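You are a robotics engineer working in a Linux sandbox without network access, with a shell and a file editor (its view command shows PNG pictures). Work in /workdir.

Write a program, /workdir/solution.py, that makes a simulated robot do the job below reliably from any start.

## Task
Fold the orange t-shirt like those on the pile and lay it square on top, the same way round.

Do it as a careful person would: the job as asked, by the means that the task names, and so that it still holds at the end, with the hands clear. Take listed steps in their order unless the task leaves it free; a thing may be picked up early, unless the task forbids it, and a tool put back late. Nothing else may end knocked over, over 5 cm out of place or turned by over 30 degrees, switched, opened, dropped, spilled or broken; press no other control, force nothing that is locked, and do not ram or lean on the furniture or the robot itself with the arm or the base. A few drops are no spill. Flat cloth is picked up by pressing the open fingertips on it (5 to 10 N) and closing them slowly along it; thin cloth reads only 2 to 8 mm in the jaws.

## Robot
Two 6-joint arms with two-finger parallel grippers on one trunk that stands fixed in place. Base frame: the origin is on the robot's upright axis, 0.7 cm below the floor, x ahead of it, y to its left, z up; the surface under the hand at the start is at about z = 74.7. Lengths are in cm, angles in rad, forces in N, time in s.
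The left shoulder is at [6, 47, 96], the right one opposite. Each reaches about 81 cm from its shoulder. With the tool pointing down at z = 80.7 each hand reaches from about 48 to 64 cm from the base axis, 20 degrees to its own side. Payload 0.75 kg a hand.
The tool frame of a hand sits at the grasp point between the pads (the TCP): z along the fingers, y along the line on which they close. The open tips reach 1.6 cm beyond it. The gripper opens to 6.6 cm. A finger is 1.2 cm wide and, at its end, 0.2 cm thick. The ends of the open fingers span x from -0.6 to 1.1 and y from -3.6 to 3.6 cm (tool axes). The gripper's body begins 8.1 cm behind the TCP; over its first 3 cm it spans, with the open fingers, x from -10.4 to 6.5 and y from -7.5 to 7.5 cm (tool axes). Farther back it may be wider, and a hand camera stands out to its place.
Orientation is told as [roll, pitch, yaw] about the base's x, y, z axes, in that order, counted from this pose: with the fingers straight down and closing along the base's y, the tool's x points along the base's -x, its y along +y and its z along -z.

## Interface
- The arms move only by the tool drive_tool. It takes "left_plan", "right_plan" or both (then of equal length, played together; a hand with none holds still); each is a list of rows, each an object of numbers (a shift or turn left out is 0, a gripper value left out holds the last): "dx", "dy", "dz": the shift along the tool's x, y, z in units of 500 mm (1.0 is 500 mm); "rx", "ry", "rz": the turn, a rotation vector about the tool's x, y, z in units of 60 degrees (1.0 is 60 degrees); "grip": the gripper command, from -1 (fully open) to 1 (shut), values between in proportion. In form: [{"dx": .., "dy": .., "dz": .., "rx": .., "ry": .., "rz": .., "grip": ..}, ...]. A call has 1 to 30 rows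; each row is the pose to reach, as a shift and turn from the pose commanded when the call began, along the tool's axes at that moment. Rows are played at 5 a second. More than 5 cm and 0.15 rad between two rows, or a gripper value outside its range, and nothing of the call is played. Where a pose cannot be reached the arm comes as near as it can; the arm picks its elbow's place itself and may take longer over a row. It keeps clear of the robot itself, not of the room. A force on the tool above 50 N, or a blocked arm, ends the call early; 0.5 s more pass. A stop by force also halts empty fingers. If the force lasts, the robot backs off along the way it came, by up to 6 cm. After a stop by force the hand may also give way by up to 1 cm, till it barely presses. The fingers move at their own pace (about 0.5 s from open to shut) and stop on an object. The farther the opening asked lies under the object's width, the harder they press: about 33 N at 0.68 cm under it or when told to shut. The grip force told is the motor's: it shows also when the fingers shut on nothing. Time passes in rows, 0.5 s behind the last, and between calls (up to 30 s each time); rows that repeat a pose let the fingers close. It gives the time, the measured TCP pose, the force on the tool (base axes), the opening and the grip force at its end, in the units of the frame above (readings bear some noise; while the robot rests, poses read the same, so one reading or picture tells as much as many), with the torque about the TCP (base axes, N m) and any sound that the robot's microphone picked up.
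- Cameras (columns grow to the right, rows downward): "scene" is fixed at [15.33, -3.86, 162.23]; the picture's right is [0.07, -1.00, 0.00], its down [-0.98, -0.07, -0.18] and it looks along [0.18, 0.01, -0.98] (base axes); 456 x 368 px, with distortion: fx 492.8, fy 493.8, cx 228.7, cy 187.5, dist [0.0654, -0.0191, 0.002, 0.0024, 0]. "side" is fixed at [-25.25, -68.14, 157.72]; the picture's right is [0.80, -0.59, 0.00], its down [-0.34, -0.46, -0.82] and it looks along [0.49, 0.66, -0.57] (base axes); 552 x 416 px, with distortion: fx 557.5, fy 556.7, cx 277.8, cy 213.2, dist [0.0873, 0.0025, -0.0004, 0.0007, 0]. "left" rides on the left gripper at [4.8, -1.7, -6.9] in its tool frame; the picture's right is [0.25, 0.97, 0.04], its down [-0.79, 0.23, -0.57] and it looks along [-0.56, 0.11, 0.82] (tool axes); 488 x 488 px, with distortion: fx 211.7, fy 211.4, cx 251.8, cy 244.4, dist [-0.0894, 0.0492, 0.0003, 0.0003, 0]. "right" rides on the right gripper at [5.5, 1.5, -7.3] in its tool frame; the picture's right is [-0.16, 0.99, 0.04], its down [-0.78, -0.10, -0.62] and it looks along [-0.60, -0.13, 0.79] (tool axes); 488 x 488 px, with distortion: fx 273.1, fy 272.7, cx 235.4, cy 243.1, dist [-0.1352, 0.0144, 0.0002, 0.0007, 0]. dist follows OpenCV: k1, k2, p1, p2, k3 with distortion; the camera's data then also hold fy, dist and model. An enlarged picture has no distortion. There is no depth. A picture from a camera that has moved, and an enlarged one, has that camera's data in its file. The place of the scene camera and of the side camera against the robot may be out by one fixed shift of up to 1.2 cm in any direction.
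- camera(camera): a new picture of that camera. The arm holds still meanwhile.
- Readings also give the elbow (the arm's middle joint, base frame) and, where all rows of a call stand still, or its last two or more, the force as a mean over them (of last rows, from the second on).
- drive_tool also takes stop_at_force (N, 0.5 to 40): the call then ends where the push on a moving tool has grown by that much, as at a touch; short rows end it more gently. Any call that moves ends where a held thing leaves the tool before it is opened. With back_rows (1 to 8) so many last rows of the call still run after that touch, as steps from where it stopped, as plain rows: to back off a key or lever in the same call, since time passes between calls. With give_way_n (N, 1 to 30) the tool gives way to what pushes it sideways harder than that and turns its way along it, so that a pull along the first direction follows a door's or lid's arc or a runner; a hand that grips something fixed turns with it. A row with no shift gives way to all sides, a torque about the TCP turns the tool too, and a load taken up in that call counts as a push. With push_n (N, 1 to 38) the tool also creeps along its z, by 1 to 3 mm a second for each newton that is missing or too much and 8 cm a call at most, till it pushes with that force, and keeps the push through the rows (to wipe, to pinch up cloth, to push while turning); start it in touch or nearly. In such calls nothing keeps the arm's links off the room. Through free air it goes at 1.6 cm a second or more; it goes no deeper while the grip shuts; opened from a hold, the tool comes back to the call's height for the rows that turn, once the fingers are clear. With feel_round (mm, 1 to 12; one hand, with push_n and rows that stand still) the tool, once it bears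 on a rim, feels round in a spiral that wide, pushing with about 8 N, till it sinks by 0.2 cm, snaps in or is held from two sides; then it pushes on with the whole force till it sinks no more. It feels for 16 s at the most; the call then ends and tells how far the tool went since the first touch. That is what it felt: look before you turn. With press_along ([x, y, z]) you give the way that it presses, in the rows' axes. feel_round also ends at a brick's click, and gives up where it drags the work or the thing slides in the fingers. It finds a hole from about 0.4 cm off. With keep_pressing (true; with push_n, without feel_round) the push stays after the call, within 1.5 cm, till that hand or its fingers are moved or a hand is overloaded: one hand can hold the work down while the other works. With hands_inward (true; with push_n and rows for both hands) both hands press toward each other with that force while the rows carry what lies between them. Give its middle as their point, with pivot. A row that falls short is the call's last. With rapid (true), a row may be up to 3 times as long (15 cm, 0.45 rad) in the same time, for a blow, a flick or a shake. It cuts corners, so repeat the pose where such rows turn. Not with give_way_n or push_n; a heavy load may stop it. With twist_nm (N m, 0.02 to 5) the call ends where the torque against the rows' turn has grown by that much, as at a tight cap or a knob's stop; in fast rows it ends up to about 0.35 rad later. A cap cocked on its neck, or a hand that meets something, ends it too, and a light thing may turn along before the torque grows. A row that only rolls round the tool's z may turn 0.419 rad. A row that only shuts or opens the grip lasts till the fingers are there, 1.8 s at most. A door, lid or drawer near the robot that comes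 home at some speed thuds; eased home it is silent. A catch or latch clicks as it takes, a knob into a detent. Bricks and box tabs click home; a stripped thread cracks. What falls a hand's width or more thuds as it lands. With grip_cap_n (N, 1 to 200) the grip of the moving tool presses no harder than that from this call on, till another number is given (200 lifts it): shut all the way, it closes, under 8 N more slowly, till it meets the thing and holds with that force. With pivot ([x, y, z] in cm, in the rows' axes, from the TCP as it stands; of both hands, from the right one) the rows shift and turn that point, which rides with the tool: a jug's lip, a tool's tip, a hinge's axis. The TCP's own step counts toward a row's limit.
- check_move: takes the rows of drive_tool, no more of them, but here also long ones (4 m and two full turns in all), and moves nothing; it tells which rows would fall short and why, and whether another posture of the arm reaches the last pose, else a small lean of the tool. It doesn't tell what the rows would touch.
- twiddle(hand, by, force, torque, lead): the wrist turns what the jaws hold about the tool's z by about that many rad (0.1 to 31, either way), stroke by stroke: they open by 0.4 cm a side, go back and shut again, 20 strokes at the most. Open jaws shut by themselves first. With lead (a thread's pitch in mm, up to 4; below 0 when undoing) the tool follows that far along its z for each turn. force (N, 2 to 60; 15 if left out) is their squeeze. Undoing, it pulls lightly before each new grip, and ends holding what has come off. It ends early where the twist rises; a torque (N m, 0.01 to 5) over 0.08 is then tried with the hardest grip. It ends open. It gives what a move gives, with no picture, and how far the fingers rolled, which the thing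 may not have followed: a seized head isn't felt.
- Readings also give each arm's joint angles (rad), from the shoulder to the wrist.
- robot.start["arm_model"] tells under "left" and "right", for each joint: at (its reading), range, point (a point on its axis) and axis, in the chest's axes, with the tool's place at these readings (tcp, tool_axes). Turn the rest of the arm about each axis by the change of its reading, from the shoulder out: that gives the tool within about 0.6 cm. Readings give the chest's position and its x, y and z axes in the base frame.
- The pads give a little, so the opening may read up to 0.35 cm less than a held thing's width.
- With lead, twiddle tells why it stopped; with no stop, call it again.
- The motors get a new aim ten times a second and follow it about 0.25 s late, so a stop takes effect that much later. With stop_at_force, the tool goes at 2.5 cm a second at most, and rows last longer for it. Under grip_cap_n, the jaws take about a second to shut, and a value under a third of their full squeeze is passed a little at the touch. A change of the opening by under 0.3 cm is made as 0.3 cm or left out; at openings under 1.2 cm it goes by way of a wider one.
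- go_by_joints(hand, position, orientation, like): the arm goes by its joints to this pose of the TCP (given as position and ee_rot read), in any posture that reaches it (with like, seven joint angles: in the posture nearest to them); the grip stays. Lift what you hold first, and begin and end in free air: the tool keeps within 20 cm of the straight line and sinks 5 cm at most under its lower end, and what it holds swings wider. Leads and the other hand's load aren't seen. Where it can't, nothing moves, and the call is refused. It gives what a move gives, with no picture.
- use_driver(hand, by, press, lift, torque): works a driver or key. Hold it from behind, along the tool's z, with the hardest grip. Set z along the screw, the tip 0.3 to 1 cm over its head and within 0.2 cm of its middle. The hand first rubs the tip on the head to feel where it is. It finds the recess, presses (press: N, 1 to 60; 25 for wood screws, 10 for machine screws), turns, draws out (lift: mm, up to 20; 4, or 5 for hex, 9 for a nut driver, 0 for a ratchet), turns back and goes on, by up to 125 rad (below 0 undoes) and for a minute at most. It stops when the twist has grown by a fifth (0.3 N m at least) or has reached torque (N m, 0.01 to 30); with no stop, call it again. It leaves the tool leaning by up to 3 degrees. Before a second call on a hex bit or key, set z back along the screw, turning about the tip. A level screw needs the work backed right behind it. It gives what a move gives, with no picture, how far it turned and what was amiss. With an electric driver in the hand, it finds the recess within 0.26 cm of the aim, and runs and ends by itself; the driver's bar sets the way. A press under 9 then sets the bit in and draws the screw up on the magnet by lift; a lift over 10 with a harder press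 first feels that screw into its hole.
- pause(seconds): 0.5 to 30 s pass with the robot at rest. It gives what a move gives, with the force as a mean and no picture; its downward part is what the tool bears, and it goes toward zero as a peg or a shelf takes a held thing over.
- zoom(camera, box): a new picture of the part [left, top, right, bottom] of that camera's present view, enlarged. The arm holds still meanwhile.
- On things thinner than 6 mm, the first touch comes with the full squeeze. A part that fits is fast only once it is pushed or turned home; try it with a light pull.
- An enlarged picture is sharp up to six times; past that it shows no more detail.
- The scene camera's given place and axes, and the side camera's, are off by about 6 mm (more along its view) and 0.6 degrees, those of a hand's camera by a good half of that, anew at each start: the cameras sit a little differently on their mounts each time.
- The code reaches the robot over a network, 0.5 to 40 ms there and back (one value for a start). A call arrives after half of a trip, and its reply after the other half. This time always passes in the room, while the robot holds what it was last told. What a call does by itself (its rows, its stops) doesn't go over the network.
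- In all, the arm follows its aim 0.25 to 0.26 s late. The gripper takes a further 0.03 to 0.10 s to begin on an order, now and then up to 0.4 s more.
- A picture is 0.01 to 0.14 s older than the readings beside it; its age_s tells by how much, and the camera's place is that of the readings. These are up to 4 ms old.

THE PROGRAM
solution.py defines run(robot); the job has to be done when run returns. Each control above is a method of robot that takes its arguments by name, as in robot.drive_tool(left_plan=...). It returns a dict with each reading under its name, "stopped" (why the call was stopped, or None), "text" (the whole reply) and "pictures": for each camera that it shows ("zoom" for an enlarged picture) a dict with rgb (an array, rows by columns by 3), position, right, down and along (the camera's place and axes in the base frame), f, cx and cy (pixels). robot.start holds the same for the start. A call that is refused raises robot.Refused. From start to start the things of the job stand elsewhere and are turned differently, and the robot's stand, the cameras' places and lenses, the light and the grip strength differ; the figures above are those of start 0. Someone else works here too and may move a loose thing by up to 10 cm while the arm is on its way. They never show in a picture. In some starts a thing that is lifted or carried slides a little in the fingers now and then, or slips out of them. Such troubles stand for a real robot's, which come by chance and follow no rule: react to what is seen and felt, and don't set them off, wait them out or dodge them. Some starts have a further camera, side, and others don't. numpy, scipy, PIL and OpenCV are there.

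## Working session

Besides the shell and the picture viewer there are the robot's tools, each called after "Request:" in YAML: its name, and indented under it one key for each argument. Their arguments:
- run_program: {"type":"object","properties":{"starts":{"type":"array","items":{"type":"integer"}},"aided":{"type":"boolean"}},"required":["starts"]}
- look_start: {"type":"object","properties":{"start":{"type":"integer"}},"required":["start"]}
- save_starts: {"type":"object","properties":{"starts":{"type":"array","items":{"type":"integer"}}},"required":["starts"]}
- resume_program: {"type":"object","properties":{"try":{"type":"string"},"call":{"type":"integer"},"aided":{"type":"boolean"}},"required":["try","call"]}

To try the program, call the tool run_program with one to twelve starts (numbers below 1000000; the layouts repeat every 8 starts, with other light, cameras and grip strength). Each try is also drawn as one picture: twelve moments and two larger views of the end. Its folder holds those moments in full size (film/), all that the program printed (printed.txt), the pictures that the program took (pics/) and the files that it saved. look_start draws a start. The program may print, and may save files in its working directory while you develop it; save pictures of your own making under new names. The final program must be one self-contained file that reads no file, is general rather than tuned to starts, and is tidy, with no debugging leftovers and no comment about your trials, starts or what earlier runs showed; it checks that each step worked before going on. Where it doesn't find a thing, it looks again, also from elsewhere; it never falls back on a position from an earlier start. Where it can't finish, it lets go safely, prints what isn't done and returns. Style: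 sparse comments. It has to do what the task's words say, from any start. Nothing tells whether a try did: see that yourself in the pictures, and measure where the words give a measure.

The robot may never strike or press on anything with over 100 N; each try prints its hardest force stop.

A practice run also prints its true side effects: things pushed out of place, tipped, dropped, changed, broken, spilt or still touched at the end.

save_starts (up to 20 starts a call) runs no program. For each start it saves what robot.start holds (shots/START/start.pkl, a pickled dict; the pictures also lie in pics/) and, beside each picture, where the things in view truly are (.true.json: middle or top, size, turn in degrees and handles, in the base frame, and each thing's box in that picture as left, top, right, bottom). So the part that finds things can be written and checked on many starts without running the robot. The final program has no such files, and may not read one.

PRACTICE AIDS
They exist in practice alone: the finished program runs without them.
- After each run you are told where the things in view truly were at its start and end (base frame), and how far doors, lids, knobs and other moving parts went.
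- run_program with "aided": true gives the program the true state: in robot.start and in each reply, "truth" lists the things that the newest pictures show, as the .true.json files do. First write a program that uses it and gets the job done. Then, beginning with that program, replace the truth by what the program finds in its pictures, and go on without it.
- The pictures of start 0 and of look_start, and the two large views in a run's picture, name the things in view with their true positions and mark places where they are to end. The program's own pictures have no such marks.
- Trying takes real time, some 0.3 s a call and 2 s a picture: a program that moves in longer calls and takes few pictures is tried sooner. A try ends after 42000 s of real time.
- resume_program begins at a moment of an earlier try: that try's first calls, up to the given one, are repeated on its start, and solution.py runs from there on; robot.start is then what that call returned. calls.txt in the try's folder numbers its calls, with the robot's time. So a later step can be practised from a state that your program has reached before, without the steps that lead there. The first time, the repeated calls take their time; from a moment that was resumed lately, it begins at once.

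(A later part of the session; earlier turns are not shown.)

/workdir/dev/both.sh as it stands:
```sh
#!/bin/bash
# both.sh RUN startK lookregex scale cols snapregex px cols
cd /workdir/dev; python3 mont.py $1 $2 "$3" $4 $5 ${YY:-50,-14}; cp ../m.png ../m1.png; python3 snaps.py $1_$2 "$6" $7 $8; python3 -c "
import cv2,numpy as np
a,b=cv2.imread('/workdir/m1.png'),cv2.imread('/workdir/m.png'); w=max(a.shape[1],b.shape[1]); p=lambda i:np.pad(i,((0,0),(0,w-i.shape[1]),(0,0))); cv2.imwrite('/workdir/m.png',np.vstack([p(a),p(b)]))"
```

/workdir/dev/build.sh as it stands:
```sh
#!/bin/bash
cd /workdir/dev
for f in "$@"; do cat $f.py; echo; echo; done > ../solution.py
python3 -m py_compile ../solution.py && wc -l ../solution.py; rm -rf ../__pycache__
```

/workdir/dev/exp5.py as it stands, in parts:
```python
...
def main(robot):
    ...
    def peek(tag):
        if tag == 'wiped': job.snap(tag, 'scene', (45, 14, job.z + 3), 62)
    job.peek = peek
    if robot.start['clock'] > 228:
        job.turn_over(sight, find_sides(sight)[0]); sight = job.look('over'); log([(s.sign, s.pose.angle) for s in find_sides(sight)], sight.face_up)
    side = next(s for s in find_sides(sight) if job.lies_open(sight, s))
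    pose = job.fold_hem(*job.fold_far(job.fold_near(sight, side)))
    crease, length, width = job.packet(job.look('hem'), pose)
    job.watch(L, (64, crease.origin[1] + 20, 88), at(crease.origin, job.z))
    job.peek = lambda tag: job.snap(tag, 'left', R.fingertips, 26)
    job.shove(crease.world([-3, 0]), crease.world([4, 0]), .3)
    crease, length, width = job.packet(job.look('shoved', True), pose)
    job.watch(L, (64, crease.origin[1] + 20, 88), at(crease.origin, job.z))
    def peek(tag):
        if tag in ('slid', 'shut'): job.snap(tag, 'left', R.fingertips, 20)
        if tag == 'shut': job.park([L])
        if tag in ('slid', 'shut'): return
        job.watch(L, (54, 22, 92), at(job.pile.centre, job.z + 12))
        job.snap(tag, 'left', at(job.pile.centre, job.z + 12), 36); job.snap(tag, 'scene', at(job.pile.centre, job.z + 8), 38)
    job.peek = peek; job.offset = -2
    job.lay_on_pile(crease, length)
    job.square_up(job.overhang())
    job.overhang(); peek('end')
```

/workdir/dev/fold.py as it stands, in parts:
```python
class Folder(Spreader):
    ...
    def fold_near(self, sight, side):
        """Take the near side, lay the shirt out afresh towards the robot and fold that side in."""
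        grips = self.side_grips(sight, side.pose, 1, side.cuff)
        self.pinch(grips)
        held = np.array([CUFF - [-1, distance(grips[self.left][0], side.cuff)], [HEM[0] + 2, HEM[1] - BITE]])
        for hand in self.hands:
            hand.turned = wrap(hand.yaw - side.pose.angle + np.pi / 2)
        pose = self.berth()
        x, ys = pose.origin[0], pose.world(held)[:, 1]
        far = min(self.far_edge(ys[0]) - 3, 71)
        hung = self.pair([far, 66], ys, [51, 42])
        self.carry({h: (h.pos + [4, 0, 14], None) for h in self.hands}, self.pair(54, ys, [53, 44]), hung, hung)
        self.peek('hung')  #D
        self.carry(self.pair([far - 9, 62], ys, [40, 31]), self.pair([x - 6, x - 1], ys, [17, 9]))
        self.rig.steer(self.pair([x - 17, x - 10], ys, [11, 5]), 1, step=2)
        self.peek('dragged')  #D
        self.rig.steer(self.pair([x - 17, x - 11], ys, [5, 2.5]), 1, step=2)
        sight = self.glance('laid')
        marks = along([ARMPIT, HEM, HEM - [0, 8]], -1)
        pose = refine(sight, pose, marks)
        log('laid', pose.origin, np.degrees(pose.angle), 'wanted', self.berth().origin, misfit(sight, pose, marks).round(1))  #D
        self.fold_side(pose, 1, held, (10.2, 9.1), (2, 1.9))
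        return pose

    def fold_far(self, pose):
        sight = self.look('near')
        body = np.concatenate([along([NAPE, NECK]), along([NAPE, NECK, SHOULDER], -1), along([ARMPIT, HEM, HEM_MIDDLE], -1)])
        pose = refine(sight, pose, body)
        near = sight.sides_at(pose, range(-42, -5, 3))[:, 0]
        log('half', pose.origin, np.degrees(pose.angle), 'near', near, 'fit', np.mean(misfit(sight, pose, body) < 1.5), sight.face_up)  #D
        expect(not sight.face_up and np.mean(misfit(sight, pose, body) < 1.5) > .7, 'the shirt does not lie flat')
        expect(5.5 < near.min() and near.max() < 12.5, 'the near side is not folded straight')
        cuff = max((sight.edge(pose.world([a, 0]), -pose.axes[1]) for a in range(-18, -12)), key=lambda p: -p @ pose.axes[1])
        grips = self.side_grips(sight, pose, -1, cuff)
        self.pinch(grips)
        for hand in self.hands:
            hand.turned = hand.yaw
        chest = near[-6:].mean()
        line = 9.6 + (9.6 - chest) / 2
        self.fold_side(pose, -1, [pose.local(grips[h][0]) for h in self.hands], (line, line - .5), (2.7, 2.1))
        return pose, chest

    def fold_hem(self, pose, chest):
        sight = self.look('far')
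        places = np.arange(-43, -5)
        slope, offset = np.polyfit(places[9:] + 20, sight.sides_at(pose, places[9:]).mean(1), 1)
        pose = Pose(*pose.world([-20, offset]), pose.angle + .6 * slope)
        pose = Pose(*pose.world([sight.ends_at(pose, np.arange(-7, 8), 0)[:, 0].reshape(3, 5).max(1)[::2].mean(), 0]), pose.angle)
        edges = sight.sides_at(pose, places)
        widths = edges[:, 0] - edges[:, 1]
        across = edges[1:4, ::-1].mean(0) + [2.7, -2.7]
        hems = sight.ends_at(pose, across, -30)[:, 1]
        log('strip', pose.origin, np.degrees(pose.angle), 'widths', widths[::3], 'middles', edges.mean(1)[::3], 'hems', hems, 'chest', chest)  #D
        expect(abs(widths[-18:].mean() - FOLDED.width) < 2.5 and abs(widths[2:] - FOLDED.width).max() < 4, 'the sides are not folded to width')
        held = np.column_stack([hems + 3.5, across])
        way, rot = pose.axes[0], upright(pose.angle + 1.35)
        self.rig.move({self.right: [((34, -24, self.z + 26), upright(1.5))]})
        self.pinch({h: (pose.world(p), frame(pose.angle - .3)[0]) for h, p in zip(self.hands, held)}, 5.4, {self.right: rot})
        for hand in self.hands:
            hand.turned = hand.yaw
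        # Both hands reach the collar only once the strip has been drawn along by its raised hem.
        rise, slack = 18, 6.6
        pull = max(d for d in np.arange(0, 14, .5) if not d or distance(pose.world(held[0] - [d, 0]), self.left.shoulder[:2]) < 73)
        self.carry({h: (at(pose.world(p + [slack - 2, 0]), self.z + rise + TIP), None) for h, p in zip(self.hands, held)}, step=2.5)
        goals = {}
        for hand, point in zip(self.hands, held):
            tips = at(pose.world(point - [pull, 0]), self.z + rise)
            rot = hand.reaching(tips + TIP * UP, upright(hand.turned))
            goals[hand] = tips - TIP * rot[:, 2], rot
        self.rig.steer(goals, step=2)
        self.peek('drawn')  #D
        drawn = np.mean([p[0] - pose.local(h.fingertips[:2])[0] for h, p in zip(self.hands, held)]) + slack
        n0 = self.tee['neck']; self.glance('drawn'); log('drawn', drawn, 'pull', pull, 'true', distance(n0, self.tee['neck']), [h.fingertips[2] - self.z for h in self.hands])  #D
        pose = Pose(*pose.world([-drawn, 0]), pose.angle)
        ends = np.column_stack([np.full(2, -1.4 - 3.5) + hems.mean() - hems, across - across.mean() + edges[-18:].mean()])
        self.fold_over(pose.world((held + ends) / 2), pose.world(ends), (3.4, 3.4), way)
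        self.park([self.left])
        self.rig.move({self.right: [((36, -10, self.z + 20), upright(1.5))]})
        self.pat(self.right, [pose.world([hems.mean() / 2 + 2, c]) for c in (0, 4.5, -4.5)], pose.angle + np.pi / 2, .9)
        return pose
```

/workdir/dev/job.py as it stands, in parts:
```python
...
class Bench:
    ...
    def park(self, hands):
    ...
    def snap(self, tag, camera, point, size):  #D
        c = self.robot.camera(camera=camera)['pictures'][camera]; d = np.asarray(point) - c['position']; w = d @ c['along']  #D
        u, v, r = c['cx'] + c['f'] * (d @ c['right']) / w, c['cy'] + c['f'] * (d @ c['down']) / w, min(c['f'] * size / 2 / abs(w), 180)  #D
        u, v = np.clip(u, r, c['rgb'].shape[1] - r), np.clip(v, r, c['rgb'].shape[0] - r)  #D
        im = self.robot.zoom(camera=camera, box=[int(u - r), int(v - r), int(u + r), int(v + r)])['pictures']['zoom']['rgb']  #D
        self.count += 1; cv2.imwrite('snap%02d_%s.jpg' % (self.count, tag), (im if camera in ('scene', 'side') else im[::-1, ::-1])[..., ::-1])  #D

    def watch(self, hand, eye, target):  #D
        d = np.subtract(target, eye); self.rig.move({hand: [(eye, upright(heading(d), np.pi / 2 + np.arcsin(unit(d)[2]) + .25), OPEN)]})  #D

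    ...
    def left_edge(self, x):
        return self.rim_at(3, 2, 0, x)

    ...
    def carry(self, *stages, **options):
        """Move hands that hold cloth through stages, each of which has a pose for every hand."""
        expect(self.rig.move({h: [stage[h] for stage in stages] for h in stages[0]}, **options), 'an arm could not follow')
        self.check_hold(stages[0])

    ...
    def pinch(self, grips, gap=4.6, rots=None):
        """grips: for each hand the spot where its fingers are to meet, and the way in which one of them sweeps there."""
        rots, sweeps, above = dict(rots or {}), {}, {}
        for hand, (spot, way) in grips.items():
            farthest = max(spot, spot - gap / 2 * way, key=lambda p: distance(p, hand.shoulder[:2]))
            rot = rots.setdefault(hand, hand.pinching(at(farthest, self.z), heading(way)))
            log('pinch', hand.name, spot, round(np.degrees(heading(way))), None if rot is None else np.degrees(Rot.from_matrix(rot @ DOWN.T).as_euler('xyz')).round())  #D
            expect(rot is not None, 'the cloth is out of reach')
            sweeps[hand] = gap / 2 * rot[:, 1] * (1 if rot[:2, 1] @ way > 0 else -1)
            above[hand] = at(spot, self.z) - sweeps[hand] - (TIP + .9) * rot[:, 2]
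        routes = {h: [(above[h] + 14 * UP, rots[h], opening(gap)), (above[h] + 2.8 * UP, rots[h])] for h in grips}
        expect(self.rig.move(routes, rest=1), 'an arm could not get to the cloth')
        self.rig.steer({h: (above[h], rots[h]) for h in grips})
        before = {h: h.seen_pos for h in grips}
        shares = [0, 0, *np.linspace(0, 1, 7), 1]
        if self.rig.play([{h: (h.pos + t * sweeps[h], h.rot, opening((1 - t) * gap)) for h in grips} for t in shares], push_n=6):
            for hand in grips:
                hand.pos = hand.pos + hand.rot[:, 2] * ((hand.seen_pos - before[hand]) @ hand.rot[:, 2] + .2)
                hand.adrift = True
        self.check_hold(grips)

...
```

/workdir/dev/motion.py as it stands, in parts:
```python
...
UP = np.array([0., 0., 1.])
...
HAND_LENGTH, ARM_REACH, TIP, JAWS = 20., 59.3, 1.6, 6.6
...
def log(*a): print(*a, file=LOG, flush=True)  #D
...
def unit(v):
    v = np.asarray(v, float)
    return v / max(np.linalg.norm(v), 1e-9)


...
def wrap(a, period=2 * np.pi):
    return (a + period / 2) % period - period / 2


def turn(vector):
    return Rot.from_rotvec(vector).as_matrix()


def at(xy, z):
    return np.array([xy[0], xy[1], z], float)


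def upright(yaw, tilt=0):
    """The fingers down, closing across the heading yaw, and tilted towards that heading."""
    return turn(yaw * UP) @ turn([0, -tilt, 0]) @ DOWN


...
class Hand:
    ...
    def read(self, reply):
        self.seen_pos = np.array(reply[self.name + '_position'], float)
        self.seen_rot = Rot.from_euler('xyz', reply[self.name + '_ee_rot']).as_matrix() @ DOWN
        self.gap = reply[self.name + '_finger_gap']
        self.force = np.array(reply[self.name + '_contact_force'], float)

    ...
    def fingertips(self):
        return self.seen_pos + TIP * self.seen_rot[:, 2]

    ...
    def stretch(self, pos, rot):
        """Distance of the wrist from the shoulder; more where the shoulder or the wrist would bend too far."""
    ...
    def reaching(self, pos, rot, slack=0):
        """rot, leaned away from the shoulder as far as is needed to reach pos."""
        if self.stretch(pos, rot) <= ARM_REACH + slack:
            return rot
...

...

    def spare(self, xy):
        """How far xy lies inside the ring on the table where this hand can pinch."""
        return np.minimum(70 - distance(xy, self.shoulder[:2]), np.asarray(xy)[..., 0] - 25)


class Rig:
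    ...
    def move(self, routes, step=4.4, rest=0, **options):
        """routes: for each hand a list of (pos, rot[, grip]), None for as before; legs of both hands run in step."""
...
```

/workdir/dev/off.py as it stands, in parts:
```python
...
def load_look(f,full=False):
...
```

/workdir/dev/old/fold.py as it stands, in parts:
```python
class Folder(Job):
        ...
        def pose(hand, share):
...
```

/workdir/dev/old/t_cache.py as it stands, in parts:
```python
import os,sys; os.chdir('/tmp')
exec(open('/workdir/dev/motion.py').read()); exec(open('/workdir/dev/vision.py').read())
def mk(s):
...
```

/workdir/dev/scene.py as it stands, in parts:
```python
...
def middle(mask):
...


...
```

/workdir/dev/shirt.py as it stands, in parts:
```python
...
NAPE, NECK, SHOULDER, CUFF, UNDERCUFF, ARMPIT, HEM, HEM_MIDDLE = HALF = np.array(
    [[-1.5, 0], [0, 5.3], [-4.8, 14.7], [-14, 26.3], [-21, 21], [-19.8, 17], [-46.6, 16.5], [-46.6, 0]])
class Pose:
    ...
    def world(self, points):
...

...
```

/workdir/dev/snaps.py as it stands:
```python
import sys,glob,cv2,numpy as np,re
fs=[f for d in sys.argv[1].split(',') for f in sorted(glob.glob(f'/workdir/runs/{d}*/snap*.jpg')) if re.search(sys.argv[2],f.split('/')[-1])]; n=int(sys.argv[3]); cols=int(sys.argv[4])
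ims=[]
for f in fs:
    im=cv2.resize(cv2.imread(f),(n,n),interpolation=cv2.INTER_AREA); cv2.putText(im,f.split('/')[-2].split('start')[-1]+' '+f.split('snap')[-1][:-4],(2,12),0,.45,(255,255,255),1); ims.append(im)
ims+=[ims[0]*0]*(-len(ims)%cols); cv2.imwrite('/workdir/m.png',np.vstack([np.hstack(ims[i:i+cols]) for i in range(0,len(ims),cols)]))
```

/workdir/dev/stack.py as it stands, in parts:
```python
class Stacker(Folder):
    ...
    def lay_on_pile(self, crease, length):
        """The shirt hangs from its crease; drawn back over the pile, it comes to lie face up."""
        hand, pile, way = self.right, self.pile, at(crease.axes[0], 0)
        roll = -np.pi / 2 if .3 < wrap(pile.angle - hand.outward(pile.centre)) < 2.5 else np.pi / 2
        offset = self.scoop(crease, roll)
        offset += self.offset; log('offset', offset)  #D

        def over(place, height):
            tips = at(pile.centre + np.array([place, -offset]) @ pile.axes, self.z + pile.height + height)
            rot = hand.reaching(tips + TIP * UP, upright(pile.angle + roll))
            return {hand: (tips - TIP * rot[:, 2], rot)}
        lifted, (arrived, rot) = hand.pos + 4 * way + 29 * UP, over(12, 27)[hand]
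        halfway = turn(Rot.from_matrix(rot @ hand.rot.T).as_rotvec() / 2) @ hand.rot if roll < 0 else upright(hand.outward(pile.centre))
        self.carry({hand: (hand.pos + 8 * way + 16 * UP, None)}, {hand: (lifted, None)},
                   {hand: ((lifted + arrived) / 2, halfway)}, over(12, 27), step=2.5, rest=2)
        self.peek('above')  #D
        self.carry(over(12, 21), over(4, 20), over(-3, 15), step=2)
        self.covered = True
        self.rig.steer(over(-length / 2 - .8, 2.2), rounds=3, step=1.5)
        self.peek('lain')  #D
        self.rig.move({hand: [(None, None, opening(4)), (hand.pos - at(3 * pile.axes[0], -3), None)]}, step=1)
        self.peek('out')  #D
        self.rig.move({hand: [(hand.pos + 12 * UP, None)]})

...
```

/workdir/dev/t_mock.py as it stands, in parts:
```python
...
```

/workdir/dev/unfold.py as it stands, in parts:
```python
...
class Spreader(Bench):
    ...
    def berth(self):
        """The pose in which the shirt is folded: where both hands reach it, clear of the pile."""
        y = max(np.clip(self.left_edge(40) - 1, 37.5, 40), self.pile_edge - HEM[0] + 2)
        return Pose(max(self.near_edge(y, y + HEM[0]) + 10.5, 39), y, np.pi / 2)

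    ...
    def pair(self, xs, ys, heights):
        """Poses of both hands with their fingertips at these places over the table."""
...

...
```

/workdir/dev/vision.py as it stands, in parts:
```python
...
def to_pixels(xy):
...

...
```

View /workdir/m.png

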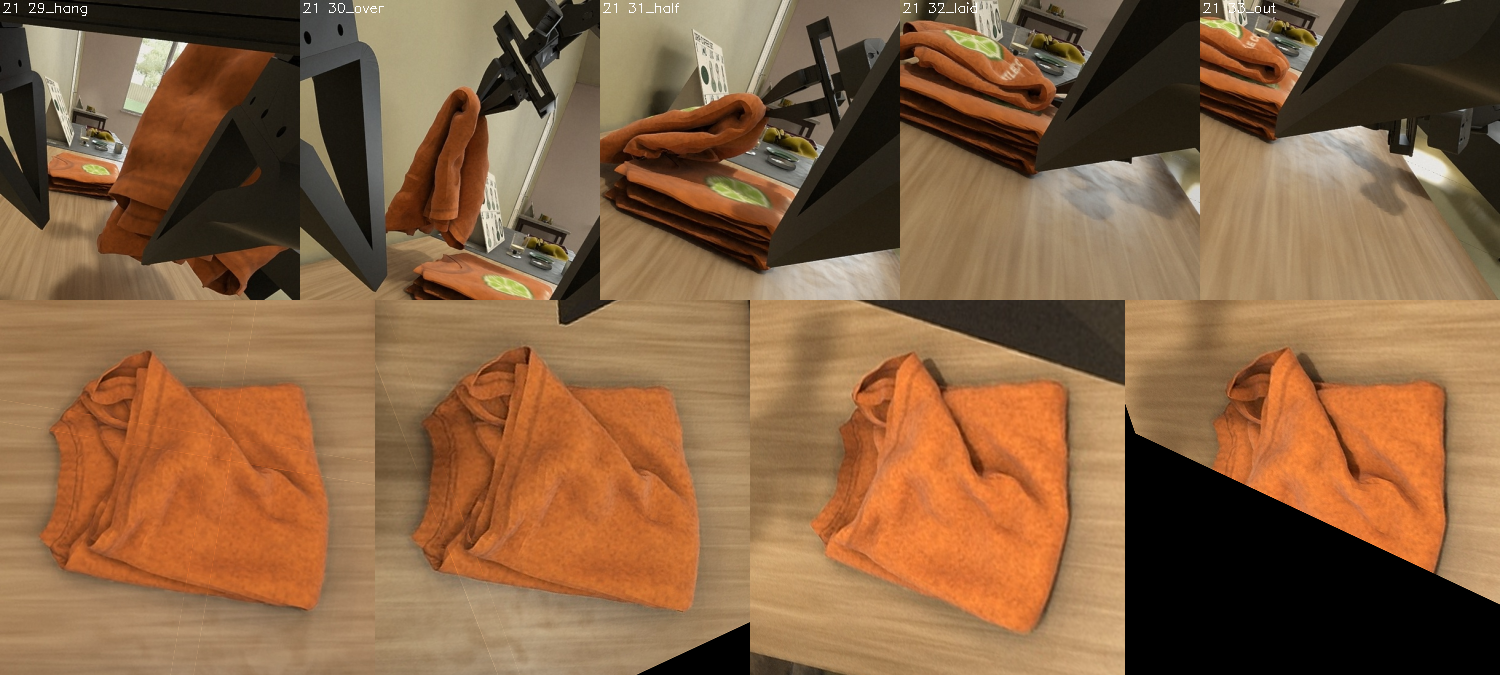

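```bash
cd /workdir/dev && python3 - <<'E'
s=open('motion.py').read()
s=s.replace('''    def spare(self, xy):''','''    def tilted(self, tips, yaw, then=np.eye(3)):
        """Pose with the fingertips at tips, tilted along yaw no more than reach demands, and then turned in itself."""
        for tilt in sorted(np.arange(-1, 1, .02), key=abs):
            rot = upright(yaw, tilt) @ then
            if self.stretch(tips - TIP * rot[:, 2], rot) <= ARM_REACH - .8:
                break
        else:
            rot = self.reaching(tips + TIP * UP, upright(yaw) @ then)
        return tips - TIP * rot[:, 2], rot

    def spare(self, xy):''')
open('motion.py','w').write(s)

s=open('job.py').read()
s=s.replace("sweeps[hand] = gap / 2 * rot[:, 1] * (1 if rot[:2, 1] @ way > 0 else -1)","sweeps[hand] = gap / 2 * at(rot[:, 1], 0) * (1 if rot[:2, 1] @ way > 0 else -1)")
open('job.py','w').write(s)

s=open('unfold.py').read()
s=s.replace("np.clip(self.left_edge(40) - 1, 37.5, 40), self.pile_edge - HEM[0] + 2)","np.clip(self.left_edge(40) + 4, 42.5, 44.5), self.pile_edge - HEM[0] + 4)")
open('unfold.py','w').write(s)

s=open('fold.py').read()
a=s.index("        way, rot = pose.axes[0]"); b=s.index("        for hand in self.hands:\n            hand.turned = hand.yaw\n        # Both")
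s=s[:a]+'''        # Leaning, the outer fingers scrape the table and so catch every layer.
        way, spots = pose.axes[0], pose.world(held)
        rots = {h: h.tilted(at(spot - 2.7 * way, self.z), pose.angle - h.side * np.pi / 2 - .25, turn([-.13 * h.side, 0, 0]))[1]
                for h, spot in zip(self.hands, spots)}
        log('fingers', [r[:, 2] for r in rots.values()])  #D
        self.rig.move({self.right: [((34, -24, self.z + 26), upright(1.5))]})
        self.pinch({h: (spot, way) for h, spot in zip(self.hands, spots)}, 5.4, rots)
        self.peek('hem')  #D
'''+s[b:]
s=s.replace("+ [2.7, -2.7]","+ [2.3, -2.9]")
a=s.index("        self.park([self.left])\n        self.rig.move({self.right: [((36"); b=s.index("        return pose",a)
s=s[:a]+s[b:]
s=s.replace("hung = self.pair([far, 66], ys, [51, 42])","hung = self.pair([far, 65], ys, [51, 42])").replace("(10.2, 9.1), (2, 1.9)","(10.2, 8.4), (2, 1.9)").replace("(line, line - .5)","(line, line - .3)")
open('fold.py','w').write(s)

s=open('stack.py').read()
a=s.index("        def over(place"); b=s.index("        self.peek('above')")
s=s[:a]+'''        def hanging(xy, height, facing):
            return {hand: hand.tilted(at(xy, self.z + height), facing, turn(-roll * UP))}

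        def over(place, height):
            return hanging(pile.centre + np.array([place, -offset]) @ pile.axes, pile.height + height, pile.angle)
        start, facing, high = hand.fingertips[:2], crease.angle - np.pi, pile.height + 27
        midway = hand.shoulder[:2] + 44 * unit(start + pile.centre - 2 * hand.shoulder[:2])
        self.carry(hanging(start + 6 * way, 16, facing), hanging(start + 2 * way, 28, facing), step=2.5)
        self.peek('lifted')  #D
        self.carry(*(hanging(midway, high, a) for a in np.linspace(facing, wrap(pile.angle - .5) + .5, 4)), over(12, 27), step=2.5, rest=2)
'''+s[b:]
s=s.replace("hand, pile, way = self.right, self.pile, at(crease.axes[0], 0)","hand, pile, way = self.right, self.pile, crease.axes[0]")
open('stack.py','w').write(s)

s=open('exp5.py').read()
s=s.replace("""        if tag == 'wiped': job.snap(tag, 'scene', (45, 14, job.z + 3), 62)
""","""        if tag in ('hem', 'drawn') or job.late:
            job.late = True
            for h in job.hands: job.snap(tag + h.name[0], h.name, h.fingertips, 14)
    job.late = False
""")
a=s.index("    job.watch(L, (64"); b=s.index("    job.watch(L, (64",a+10)
s=s[:a]+s[b:]
s=s.replace("""        if tag == 'shut': job.park([L])
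        if tag in ('slid', 'shut'): return
""","""        if tag == 'shut': job.watch(L, (50, 44, 96), (40, 0, 84))
        if tag == 'lifted': job.snap(tag, 'left', R.fingertips - 10 * UP, 36)
        if tag in ('slid', 'shut', 'lifted'): return
""").replace("job.offset = -2","job.offset = 0").replace("job.snap(tag, 'left', at(job.pile.centre, job.z + 12), 36)","job.snap(tag, 'left', at(job.pile.centre, job.z + (14 if tag == 'above' else 6)), 36)")
open('exp5.py','w').write(s)
s=open('job.py').read()
s=s.replace("np.arcsin(unit(d)[2]) + .25)","np.arcsin(unit(d)[2]) + .2)")
open('job.py','w').write(s)
E
sed -i 's/\[39,40\]/[39,43]/g; s/\[39,22\]/[39,24]/' t_mock.py
./build.sh motion vision scene shirt job unfold fold stack shim exp5 && python3 t_mock.py 2>&1 | tail;  python3 t_mock.py 300 2>&1 | tail; grep "fingers\|pinch\|drawn" /tmp/mock/log.txt; tail -1 /tmp/mock/log.txt
```

```text
1245 ../solution.py
limit left [6] [59. 29. 91.] [ 0.01  1.01  0.9  -1.2   1.64 -3.02] ['lay_on_pile:1146', 'scoop:1138', 'peek:1235', 'watch:806']
limit left [6] [51. 40. 95.] [ 0.26  0.79  1.37 -1.27  1.93 -4.05] ['lay_on_pile:1159', 'peek:1238', 'watch:806']
limit left [6] [54. 22. 92.] [-0.1   0.92  1.36 -1.65  1.64 -4.01] ['lay_on_pile:1163', 'peek:1238', 'watch:806']
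limit left [6] [54. 22. 92.] [-0.1   0.92  1.36 -1.65  1.64 -4.01] ['lay_on_pile:1165', 'peek:1238', 'watch:806']
limit left [6] [54. 22. 96.] [-0.1   0.83  1.38 -1.65  1.63 -4.08] ['overhang:1170', 'look:760', 'shoot:721', 'park:713']
limit left [6] [ 31.  41. 113.] [-0.23 -0.32  1.66 -0.    1.8  -6.52] ['overhang:1170', 'look:760', 'shoot:726']
limit left [6] [ 42.  19. 118.] [-0.75  0.16  1.    0.19  1.61 -6.91] ['peek:1238', 'watch:806']
limit left [6] [59. 29. 91.] [ 0.01  1.01  0.9  -1.2   1.64 -3.02] ['lay_on_pile:1146', 'scoop:1138', 'peek:1235', 'watch:806']
limit left [6] [51. 40. 95.] [ 0.26  0.79  1.37 -1.27  1.93 -4.05] ['lay_on_pile:1159', 'peek:1238', 'watch:806']
limit left [6] [54. 22. 92.] [-0.1   0.92  1.36 -1.65  1.64 -4.01] ['lay_on_pile:1163', 'peek:1238', 'watch:806']
limit left [6] [54. 22. 92.] [-0.1   0.92  1.36 -1.65  1.64 -4.01] ['lay_on_pile:1165', 'peek:1238', 'watch:806']
limit left [6] [54. 22. 96.] [-0.1   0.83  1.38 -1.65  1.63 -4.08] ['overhang:1170', 'look:760', 'shoot:721', 'park:713']
limit left [6] [ 31.  41. 113.] [-0.23 -0.32  1.66 -0.    1.8  -6.52] ['overhang:1170', 'look:760', 'shoot:726']
limit left [6] [ 42.  19. 118.] [-0.75  0.16  1.    0.19  1.61 -6.91] ['peek:1238', 'watch:806']
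pinch left [64.87 22.97] -178 [  0. -23. -48.]
pinch right [54.53 -5.38] 129 [  0. -14.  39.]
pinch left [28.09 26.28] -3 [  0.   0. -93.]
pinch right [28.17 -4.58] -3 [ 0.  0. 87.]
pinch left [60.84 28.59] 179 [  0. -14. -91.]
pinch right [50.9  -1.91] 179 [  0. -21.  71.]
fingers [array([ 0.48,  0.  , -0.88]), array([ 0.03,  0.12, -0.99])]
pinch left [45.4  -0.26] 89 [  7. -28. -16.]
pinch right [31.51  0.06] 89 [ -7.  -0. 164.]
LOOK 10 drawn area 818 [] [49, 39, 0] 0.5 real 10
drawn 20.099999999999916 pull 13.5 true 0.0 [np.float64(17.999999999999986), np.float64(18.00000000000003)]
real 21.53027057647705
```

```bash
cd /workdir/dev && python3 - <<'E'
s=open('fold.py').read()
a=s.index("        # Leaning"); b=s.index("        # Both hands reach")
s=s[:a]+'''        way = pose.axes[0]
        self.rig.move({self.right: [((32, -28, self.z + 26), upright(1.5))]})
        for hand, spot in zip(self.hands, pose.world(held)):
            # With this lean the outer finger scrapes the table and catches every layer.
            hand.turned = pose.angle - hand.side * np.pi / 2 - .15
            rot = hand.tilted(at(spot - 2.7 * way, self.z), hand.turned, turn([-.13 * hand.side, 0, 0]))[1]
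            self.pinch({hand: (spot, way)}, 5.4, {hand: rot})
            if hand is self.left:
                rot = hand.reaching(at(spot - 8 * way, self.z + TIP), upright(hand.turned))
                self.carry({hand: (at(spot, self.z + 2.5) - TIP * rot[:, 2], rot)})
        self.peek('hem')  #D
'''+s[b:]
open('fold.py','w').write(s)
s=open('exp5.py').read()
s=s.replace("        if tag == 'shut': job.watch(L, (50, 44, 96), (40, 0, 84))\n","        if tag == 'shut': rig.move({L: [(L.pos + [3, 10, 5], None)]})\n").replace("R.fingertips - 10 * UP, 36)","R.fingertips - 10 * UP, 36); job.park([L])")
open('exp5.py','w').write(s)
E
./build.sh motion vision scene shirt job unfold fold stack shim exp5 && python3 t_mock.py 2>&1 | tail;  python3 t_mock.py 300 2>&1 | tail; grep "fingers\|pinch\|drawn" /tmp/mock/log.txt | tail -4; tail -1 /tmp/mock/log.txt
```

```text
1246 ../solution.py
pinch left [45.4  -0.26] 89 [  7. -33. -10.]
pinch right [31.51  0.06] 89 [ -7.  -0. 170.]
LOOK 10 drawn area 818 [] [49, 39, 0] 0.5 real 10
drawn 20.09999999999991 pull 13.5 true 0.0 [np.float64(17.999999999999986), np.float64(18.00000000000003)]
real 21.425498008728027
```

Request:
resume_program:
  try: "007_start21"
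  call: 188
  aided: true

```text
start 21: the program ran to its end; ended at 436 s after 271 calls; force stops 0; side effects: none; picture: runs/015_start21/film.png
truly, at the start (base frame, cm): orange t-shirt middle [46.9, 9.9, 76.9], its own corners (two of the hem, then the upper outer ends) [[41.6, 13.6, 74.0], [47.7, 13.1, 75.9], [52.3, 3.9, 73.9], [41.3, 17.0, 73.9]], the middle of its top edge [58.8, 10.7, 74.0], 20% lying open; folded orange t-shirt middle [53.8, -19.8, 78.7]; folded orange t-shirt middle [53.7, -20.4, 76.7]; folded orange t-shirt middle [54.3, -19.7, 74.8]
truly, at the end (base frame, cm): orange t-shirt middle [52.4, -18.7, 82.0], its own corners (two of the hem, then the upper outer ends) [[59.4, -18.1, 80.1], [62.2, -30.0, 81.9], [54.0, -18.5, 81.2], [56.2, -22.3, 81.0]], the middle of its top edge [64.2, -22.6, 79.9], 22% lying open; folded orange t-shirt middle [53.9, -19.9, 78.6]; folded orange t-shirt middle [53.7, -20.4, 76.6]; folded orange t-shirt middle [54.3, -19.7, 74.7]
```

```bash
cd /workdir/dev && grep -v "^  [lr] " ../runs/015_start21/log.txt | cut -c1-330 | tail -n +5; ./both.sh 015 start21 "near|far|hem" 1.05 4 "." 280 6
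```

```text
LOOK 1 survey area 1623 [[62.2, -6.3, 75.3], [32.6, -2.6, 74.0], [24.7, 31.6, 75.8], [71.0, 24.5, 74.6]] [48.7, 38.8, 74.2] 0.89 real 17
pinch left [28.1  30.69] 1 [  0.   0. -89.]
pinch right [35.95 -3.12] 1 [ 0.  0. 91.]
LOOK 2 laid area 1352 [[55.4, -3.3, 75.1], [27.4, 1.0, 76.6], [22.1, 32.4, 80.6], [64.1, 31.1, 74.8]] [39.6, 42.1, 74.4] 0.85 real 158
laid [39.59 42.36] 89.7579850465977 wanted [39.  44.5] [0.6 0.4 0.3 0.2 0.1 0.2 0.2 0.3 0.3 0.3 0.4 0.5 0.3 0.2 0.2 0.1 0.3 0.3 0.2 0.2 0.4 0.2 0.2 0.1 0.2 0.1 0.5 0.4 0.1 0.2 0.2 0.2 0.1 0.1 0.1]
fold side 1 [[-13.0, 22.01293677952358], [-44.6, 12.6]] (10.2, 8.4) [[40.54890528335113, 29.35874905175627], [34.60254369162675, -2.2164155214205863]]
LOOK 3 near area 1284 [[57.0, -3.3, 75.1], [35.6, -1.5, 76.6], [43.6, 29.1, 76.6], [63.9, 31.0, 74.8]] [39.3, 41.7, 74.2] 0.7 real 242
half [39.92 42.65] 90.23113270012995 near [ 9.   9.4  9.7  9.9 10.   9.9  9.8  9.8  9.8  9.5  9.3  8.9  8.5] fit 1.0 False
pinch left [61.28 29.74] -180 [  0. -15. -90.]
pinch right [53.41 -2.39] -180 [  0. -25.  61.]
fold side -1 [[-13.000000000000002, -21.299999999999994], [-45.1, -13.299999999999999]] (np.float64(9.75), np.float64(9.45)) [[38.77589507707699, 29.64648125564066], [46.305326769178286, -2.4234058410421184]]
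LOOK 4 far area 938 [[48.4, -4.0, 76.4], [36.9, -2.1, 76.6], [43.8, 28.8, 76.0], [39.2, 30.6, 76.0]] [39.7, 41.3, 74.1] 0.51 real 385
strip [41.56 42.76] 90.46144479905938 widths [18.8 19.7 20.7 21.9 21.9 21.7 21.4 21.  20.9 20.9 20.7 20.3 19.9] middles [ 0.2   0.15  0.05 -0.35 -0.15 -0.15  0.    0.2   0.45  0.15  0.05 -0.15 -0.15] hems [-46.3 -48.4] chest 9.299999999999999
pinch left [49.07  0.02] 90 [-10. -19.  -5.]
pinch right [34.99 -2.2 ] 90 [ -7.  -0. 172.]
LOOK 9 drawn area 340 [[49.7, -10.7, 91.7], [38.5, -12.5, 92.1], [44.7, 9.7, 76.0], [40.2, 11.9, 75.9]] [41.3, 22.5, 74.1] 0.42 real 606
drawn 18.07427991709944 pull 11.5 true 18.867962264113206 [np.float64(17.749607966547714), np.float64(17.910771885828296)]
  ! None ['right hand out of reach, approached as far as the arm can: row 5 (row 5: joint 2 at its end (1 is at the shoulder); short by 1.0 cm and 0.087 rad)']
LOOK 16 hem area 445 [[48.9, 24.0, 78.0], [40.5, 22.5, 75.3], [45.0, 12.0, 75.6], [40.6, 14.8, 75.4]] [41.6, 24.3, 74.1] 0.25 real 760
packet [42.75 13.26] 87.40737512322814 size 22.3 20.8 fill 0.96 [[ 11.4  11.5  11.7  10.9  10.9  11.   11.6  11.6]
 [-10.5 -10.5 -10.5 -10.4 -10.9 -10.8 -10.8 -10.9]] [[ 11.   10.9  10.6  10.5  10.3  10.1   9.9   9.6]
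 [-10.7 -10.6 -10.4 -10.3 -10.  -10.3 -10.5 -10.5]] [[30.7, 2.2, 75.8], [52.0, 2.6, 75.4], [52.2, 21.7, 74.4], [33.7, 23.9, 74.8]] 6.650000000000006
offset -0.4515030696942648
LOOK 26 top area 0 [[59.3, -18.0, 80.1], [62.2, -29.9, 81.9], [53.9, -18.5, 81.2], [56.1, -22.3, 81.0]] [64.1, -22.5, 79.9] 0.22 real 1170
overhang [[-2.1427646920772503, -2.5427646920772524], [0.5572353079227508, -0.44276469207724745], [-0.2012101733456877, 0.29878982665430875], [1.9987898266543063, 0.4987898266543045]] lime []
true [[-14.1, -0.7], [8.8, -11.4], [12.0, 2.4], [-12.4, 7.0]] pile [[-9.3, -10.7], [10.4, -10.4], [12.1, 7.8], [-9.6, 8.4]] neck [10.56 -2.89] thick 8.5
shove [ 38.18 -17.91] [ 41.68 -18.13] True
LOOK 29 top area 0 [[59.4, -18.1, 80.1], [62.2, -30.0, 81.9], [54.0, -18.5, 81.2], [56.2, -22.3, 81.0]] [64.2, -22.6, 79.9] 0.22 real 1346
overhang [[-2.0427646920772524, -2.5427646920772524], [0.5572353079227508, -0.44276469207724745], [-0.0012101733456884034, 0.29878982665430875], [1.0987898266543077, 0.9987898266543027]] lime []
true [[-13.8, -1.3], [8.7, -11.5], [12.2, 2.3], [-12.1, 6.9]] pile [[-9.3, -10.7], [10.4, -10.4], [12.1, 7.9], [-9.6, 8.4]] neck [10.67 -2.98] thick 8.400000000000006
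real 1352.2638976573944
```

View /workdir/m.png

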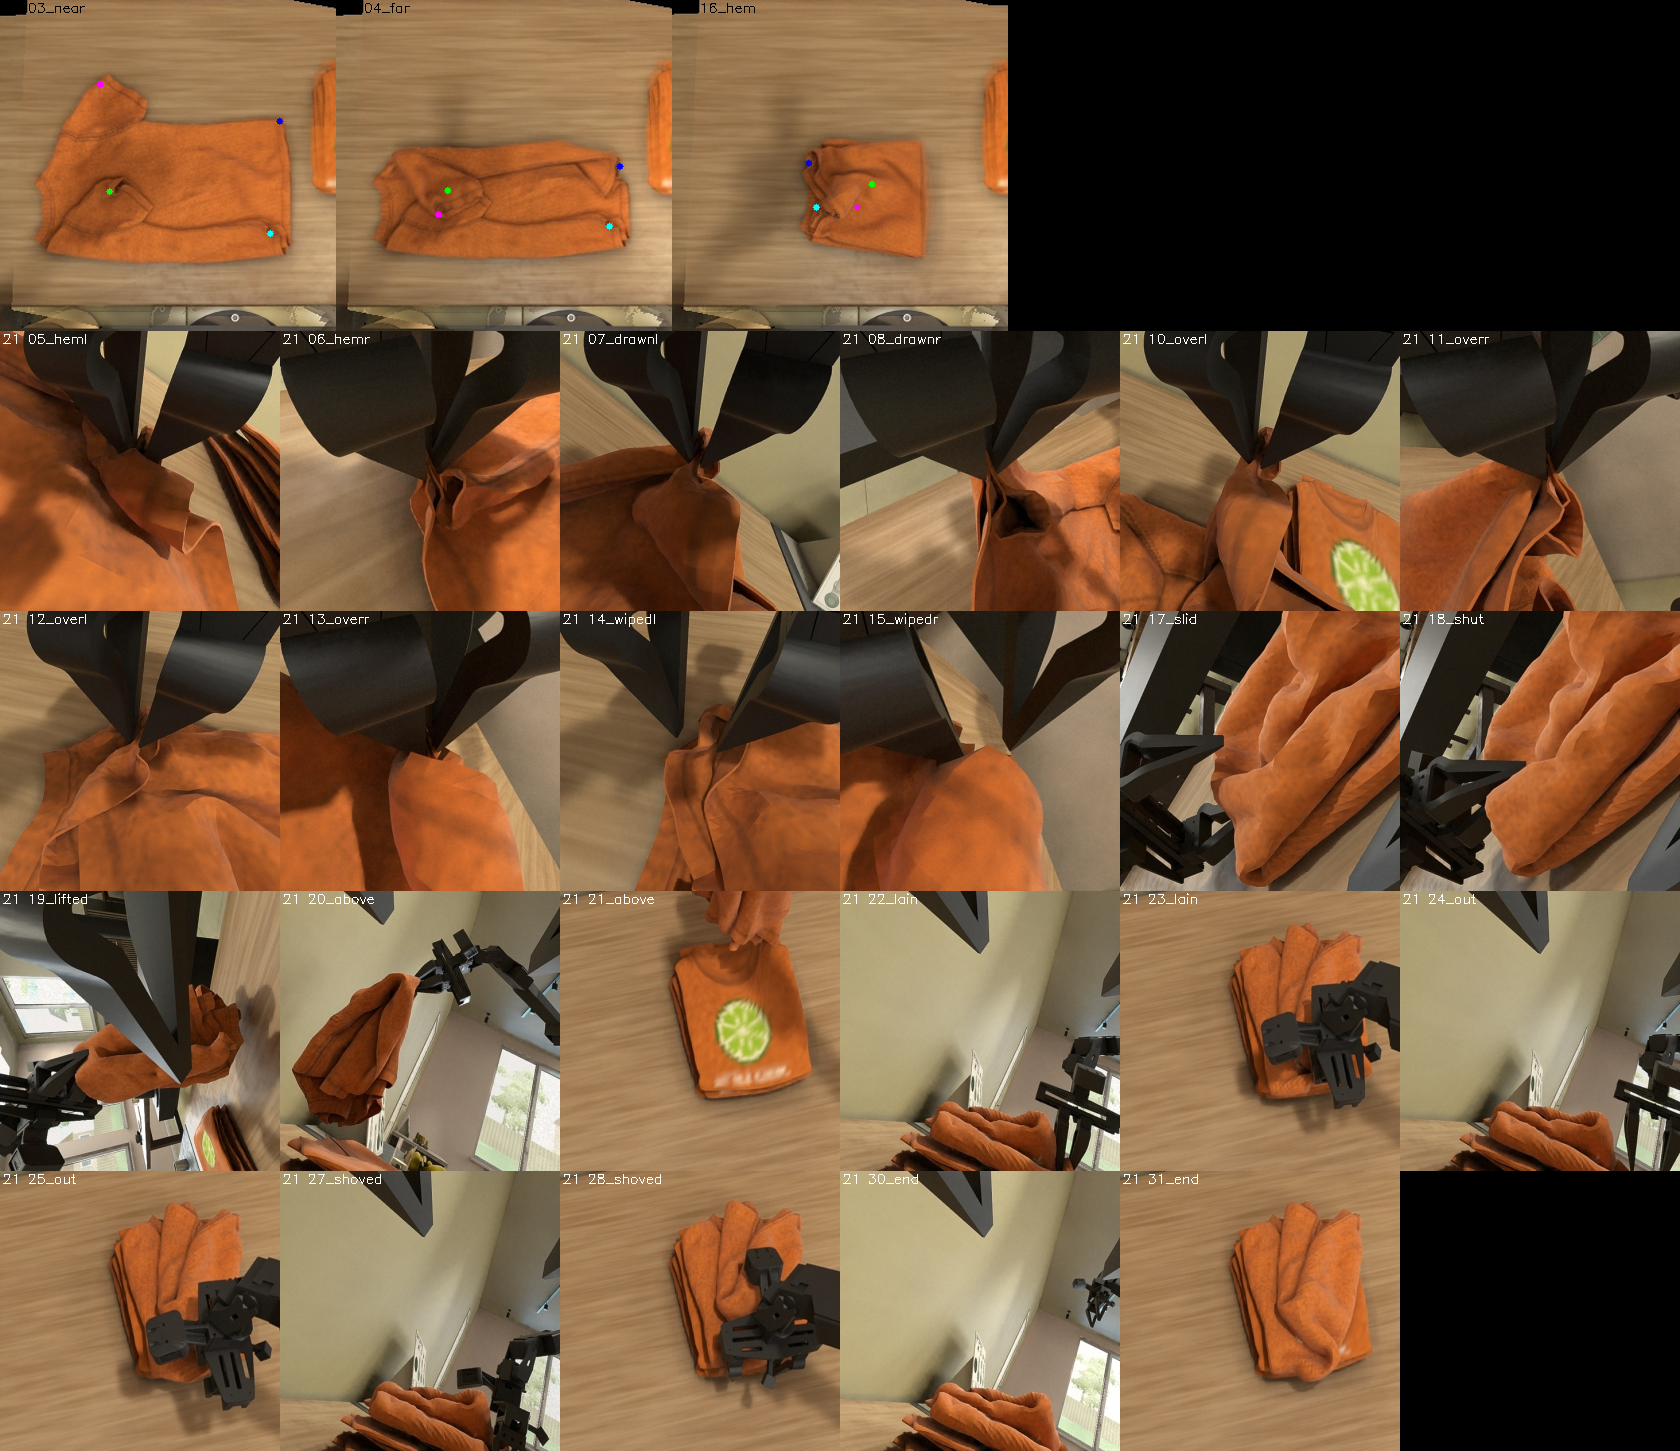

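```bash
cd /workdir && for r in 008 009 014 015; do echo $r; grep "^  r" runs/${r}_start21/log.txt | awk '$NF<1.5 || $(NF-1)<0' | grep "gap 0\|gap 1" | tail -9 | cut -c1-110; done; cd dev; python3 - <<'E'
exec(open('/workdir/dev/off.py').read())
ims=[]
for f in ['008_start21/look20_far','014_start21/look06_far','015_start21/look04_far','009_start21/look10_drawn','014_start21/look11_shoved','015_start21/look16_hem']:
    s,d=load_look('/workdir/runs/'+f+'.pkl'); c=to_pixels(middle(s.mask)).astype(int); im=d['im'][c[1]-68:c[1]+68,c[0]-130:c[0]+130]; ims.append(cv2.resize(im,None,fx=2,fy=2,interpolation=cv2.INTER_CUBIC))
cv2.imwrite('/workdir/m.png',np.vstack([np.hstack(ims[:3]),np.hstack(ims[3:])])); print(d['tee'])
E
```

```text
008
  r t299.1 (23s) cmd [44.6 -4.6 80.7] err [-0.3 -0.5 -3.2] F [10.  10.4 -3. ] gap 0.24 
  r t299.8 (10s) cmd [43.9 -4.3 79.8] err [-0.4 -0.7 -3.2] F [10.1 10.7 -3.2] gap 0.24 
  r t300.6 (9s) cmd [43.9 -4.2 79.8] err [-0.5 -0.8 -3.2] F [-1.2 -2.  -2. ] gap 0.24 
  r t381.7 (11s) cmd [41.1 12.7 77.1] err [ 0.1 -0.   0.4] F [-2.9 -4.1  4. ] gap 0.55 
  r t385.1 (28s) cmd [ 41.5  16.7 107.1] err [ 0.3  0.1 -2.5] F [ 0.  -0.2 -5.1] gap 0.55 
  r t390.0 (62s) cmd [ 66.3 -21.  105.6] err [-0.1  0.2  0.2] F [1.7 0.9 2.9] gap 0.48 
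  r t394.8 (60s) cmd [ 51.1 -19.5  91.3] err [ 0.1  0.1 -0.5] F [ 6.8  5.7 -3.1] gap 0.48 
  r t397.0 (44s) cmd [ 44.1 -18.9  81.7] err [0.3 0.3 0.7] F [2.1 1.6 2.2] gap 0.48 
  r t397.7 (14s) cmd [ 43.9 -19.1  80.5] err [0.3 0.2 0.8] F [ 1.3 -0.3  3.4] gap 0.48 
009
  r t442.0 (14s) cmd [39.  15.5 78.9] err [ 0.4 -0.7 -1.6] F [-6.4 -9.3  4.8] gap 0.55 
  r t446.6 (34s) cmd [ 39.3  19.5 108.9] err [ 0.8  0.1 -4.5] F [-0.2 -0.2 -5.7] gap 0.53 
  r t451.7 (63s) cmd [ 64.3 -20.5 108.5] err [-0.1 -0.1 -1.3] F [-4.9 -2.5 -1.3] gap 0.44 
  r t456.3 (53s) cmd [ 49.  -19.7  95.2] err [ 0.2 -0.4 -1.5] F [ 6.2  5.8 -1.2] gap 0.44 
  r t458.9 (52s) cmd [ 41.3 -18.9  83.2] err [ 0.3 -0.2 -0.4] F [1.6 1.3 1.4] gap 0.42 
  r t459.6 (14s) cmd [ 41.2 -19.1  82.2] err [ 0.3 -0.2 -0.4] F [1.6 1.9 2.5] gap 0.42 
014
  r t313.7 (34s) cmd [33.  17.7 78.9] err [ 0.1 -0.8 -1.3] F [ -6.1 -13.9   1.5] gap 0.31 
  r t314.8 (10s) cmd [33.1 18.2 79.8] err [ 0.3 -0.7 -1.3] F [ -3.8 -10.9   3. ] gap 0.31 
  r t394.7 (17s) cmd [39.6  8.7 78.5] err [-0.1 -0.7 -1.2] F [-3.4 -6.3  4.9] gap 0.42 
  r t409.7 (89s) cmd [ 64.9 -18.4 107.4] err [ 0.2  0.2 -2.8] F [13.5  6.6  2.9] gap 0.37 
  r t410.6 (16s) cmd [ 64.9 -18.4 107.4] err [ 0.2  0.2 -2.8] F [13.7  7.1  3.1] gap 0.37 
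  r t417.4 (42s) cmd [ 50.9 -16.6  95.9] err [ 0.2 -0.1 -0.6] F [2.4 0.2 1. ] gap 0.37 
  r t420.1 (43s) cmd [ 41.  -15.7  83.6] err [ 0.1 -0.6 -1.4] F [ 7.6  4.5 -2.2] gap 0.37 
  r t420.8 (12s) cmd [ 41.2 -15.2  84.5] err [-0.3 -1.  -1.9] F [ 0.1 -0.4 -3.8] gap 0.37 
  r t421.5 (10s) cmd [ 41.5 -14.8  84.9] err [-0.3 -0.9 -1.4] F [-1.6 -3.6 -1.6] gap 0.37 
015
  r t324.2 (13s) cmd [34.2 20.5 79.6] err [ 0.1 -0.8 -1.5] F [ -4.2 -14.2   2.8] gap 0.35 
  r t357.0 (21s) cmd [43.1  8.  78.5] err [-0.2 -0.8 -1.4] F [-6.2 -6.8  4.3] gap 0.35 
  r t361.4 (29s) cmd [ 43.    9.3 102.9] err [-0.3  0.3 -3.8] F [ 0.1 -0.3 -4.6] gap 0.35 
  r t375.5 (55s) cmd [ 54.7 -18.1 107.4] err [-0.5  0.1 -1.3] F [-9.  -7.4 -4.8] gap 0.35 
  r t377.2 (19s) cmd [ 64.6 -19.2 107.2] err [-0.3  0.1 -1.8] F [-11.7  -6.6  -3.6] gap 0.35 
  r t384.0 (33s) cmd [ 50.8 -18.3  95.7] err [ 0.2 -0.4 -2. ] F [10.9  6.5  0.6] gap 0.35 
  r t386.6 (30s) cmd [ 41.7 -17.3  84.9] err [ 0.1 -0.6 -1.3] F [ 8.9  5.3 -2.1] gap 0.35 
  r t387.3 (11s) cmd [ 41.8 -17.1  84.2] err [ 0.1 -0.6 -0.6] F [ 2.  -1.4  1. ] gap 0.35 
  r t388.0 (10s) cmd [ 41.8 -17.1  83.5] err [ 0.2 -0.4 -0.2] F [1.2 0.1 1.8] gap 0.35 
{'name': 'orange t-shirt', 'centre': [42.0, 12.4, 75.4], 'corners': [[30.7, 2.2, 75.8], [52.0, 2.6, 75.4], [52.2, 21.7, 74.4], [33.7, 23.9, 74.8]], 'top_z': 80.5, 'own_corners': [[48.9, 24.0, 78.0], [40.5, 22.5, 75.3], [45.0, 12.0, 75.6], [40.6, 14.8, 75.4]], 'lies_open': 0.25, 'neck': [41.6, 24.3, 74.1]}
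```

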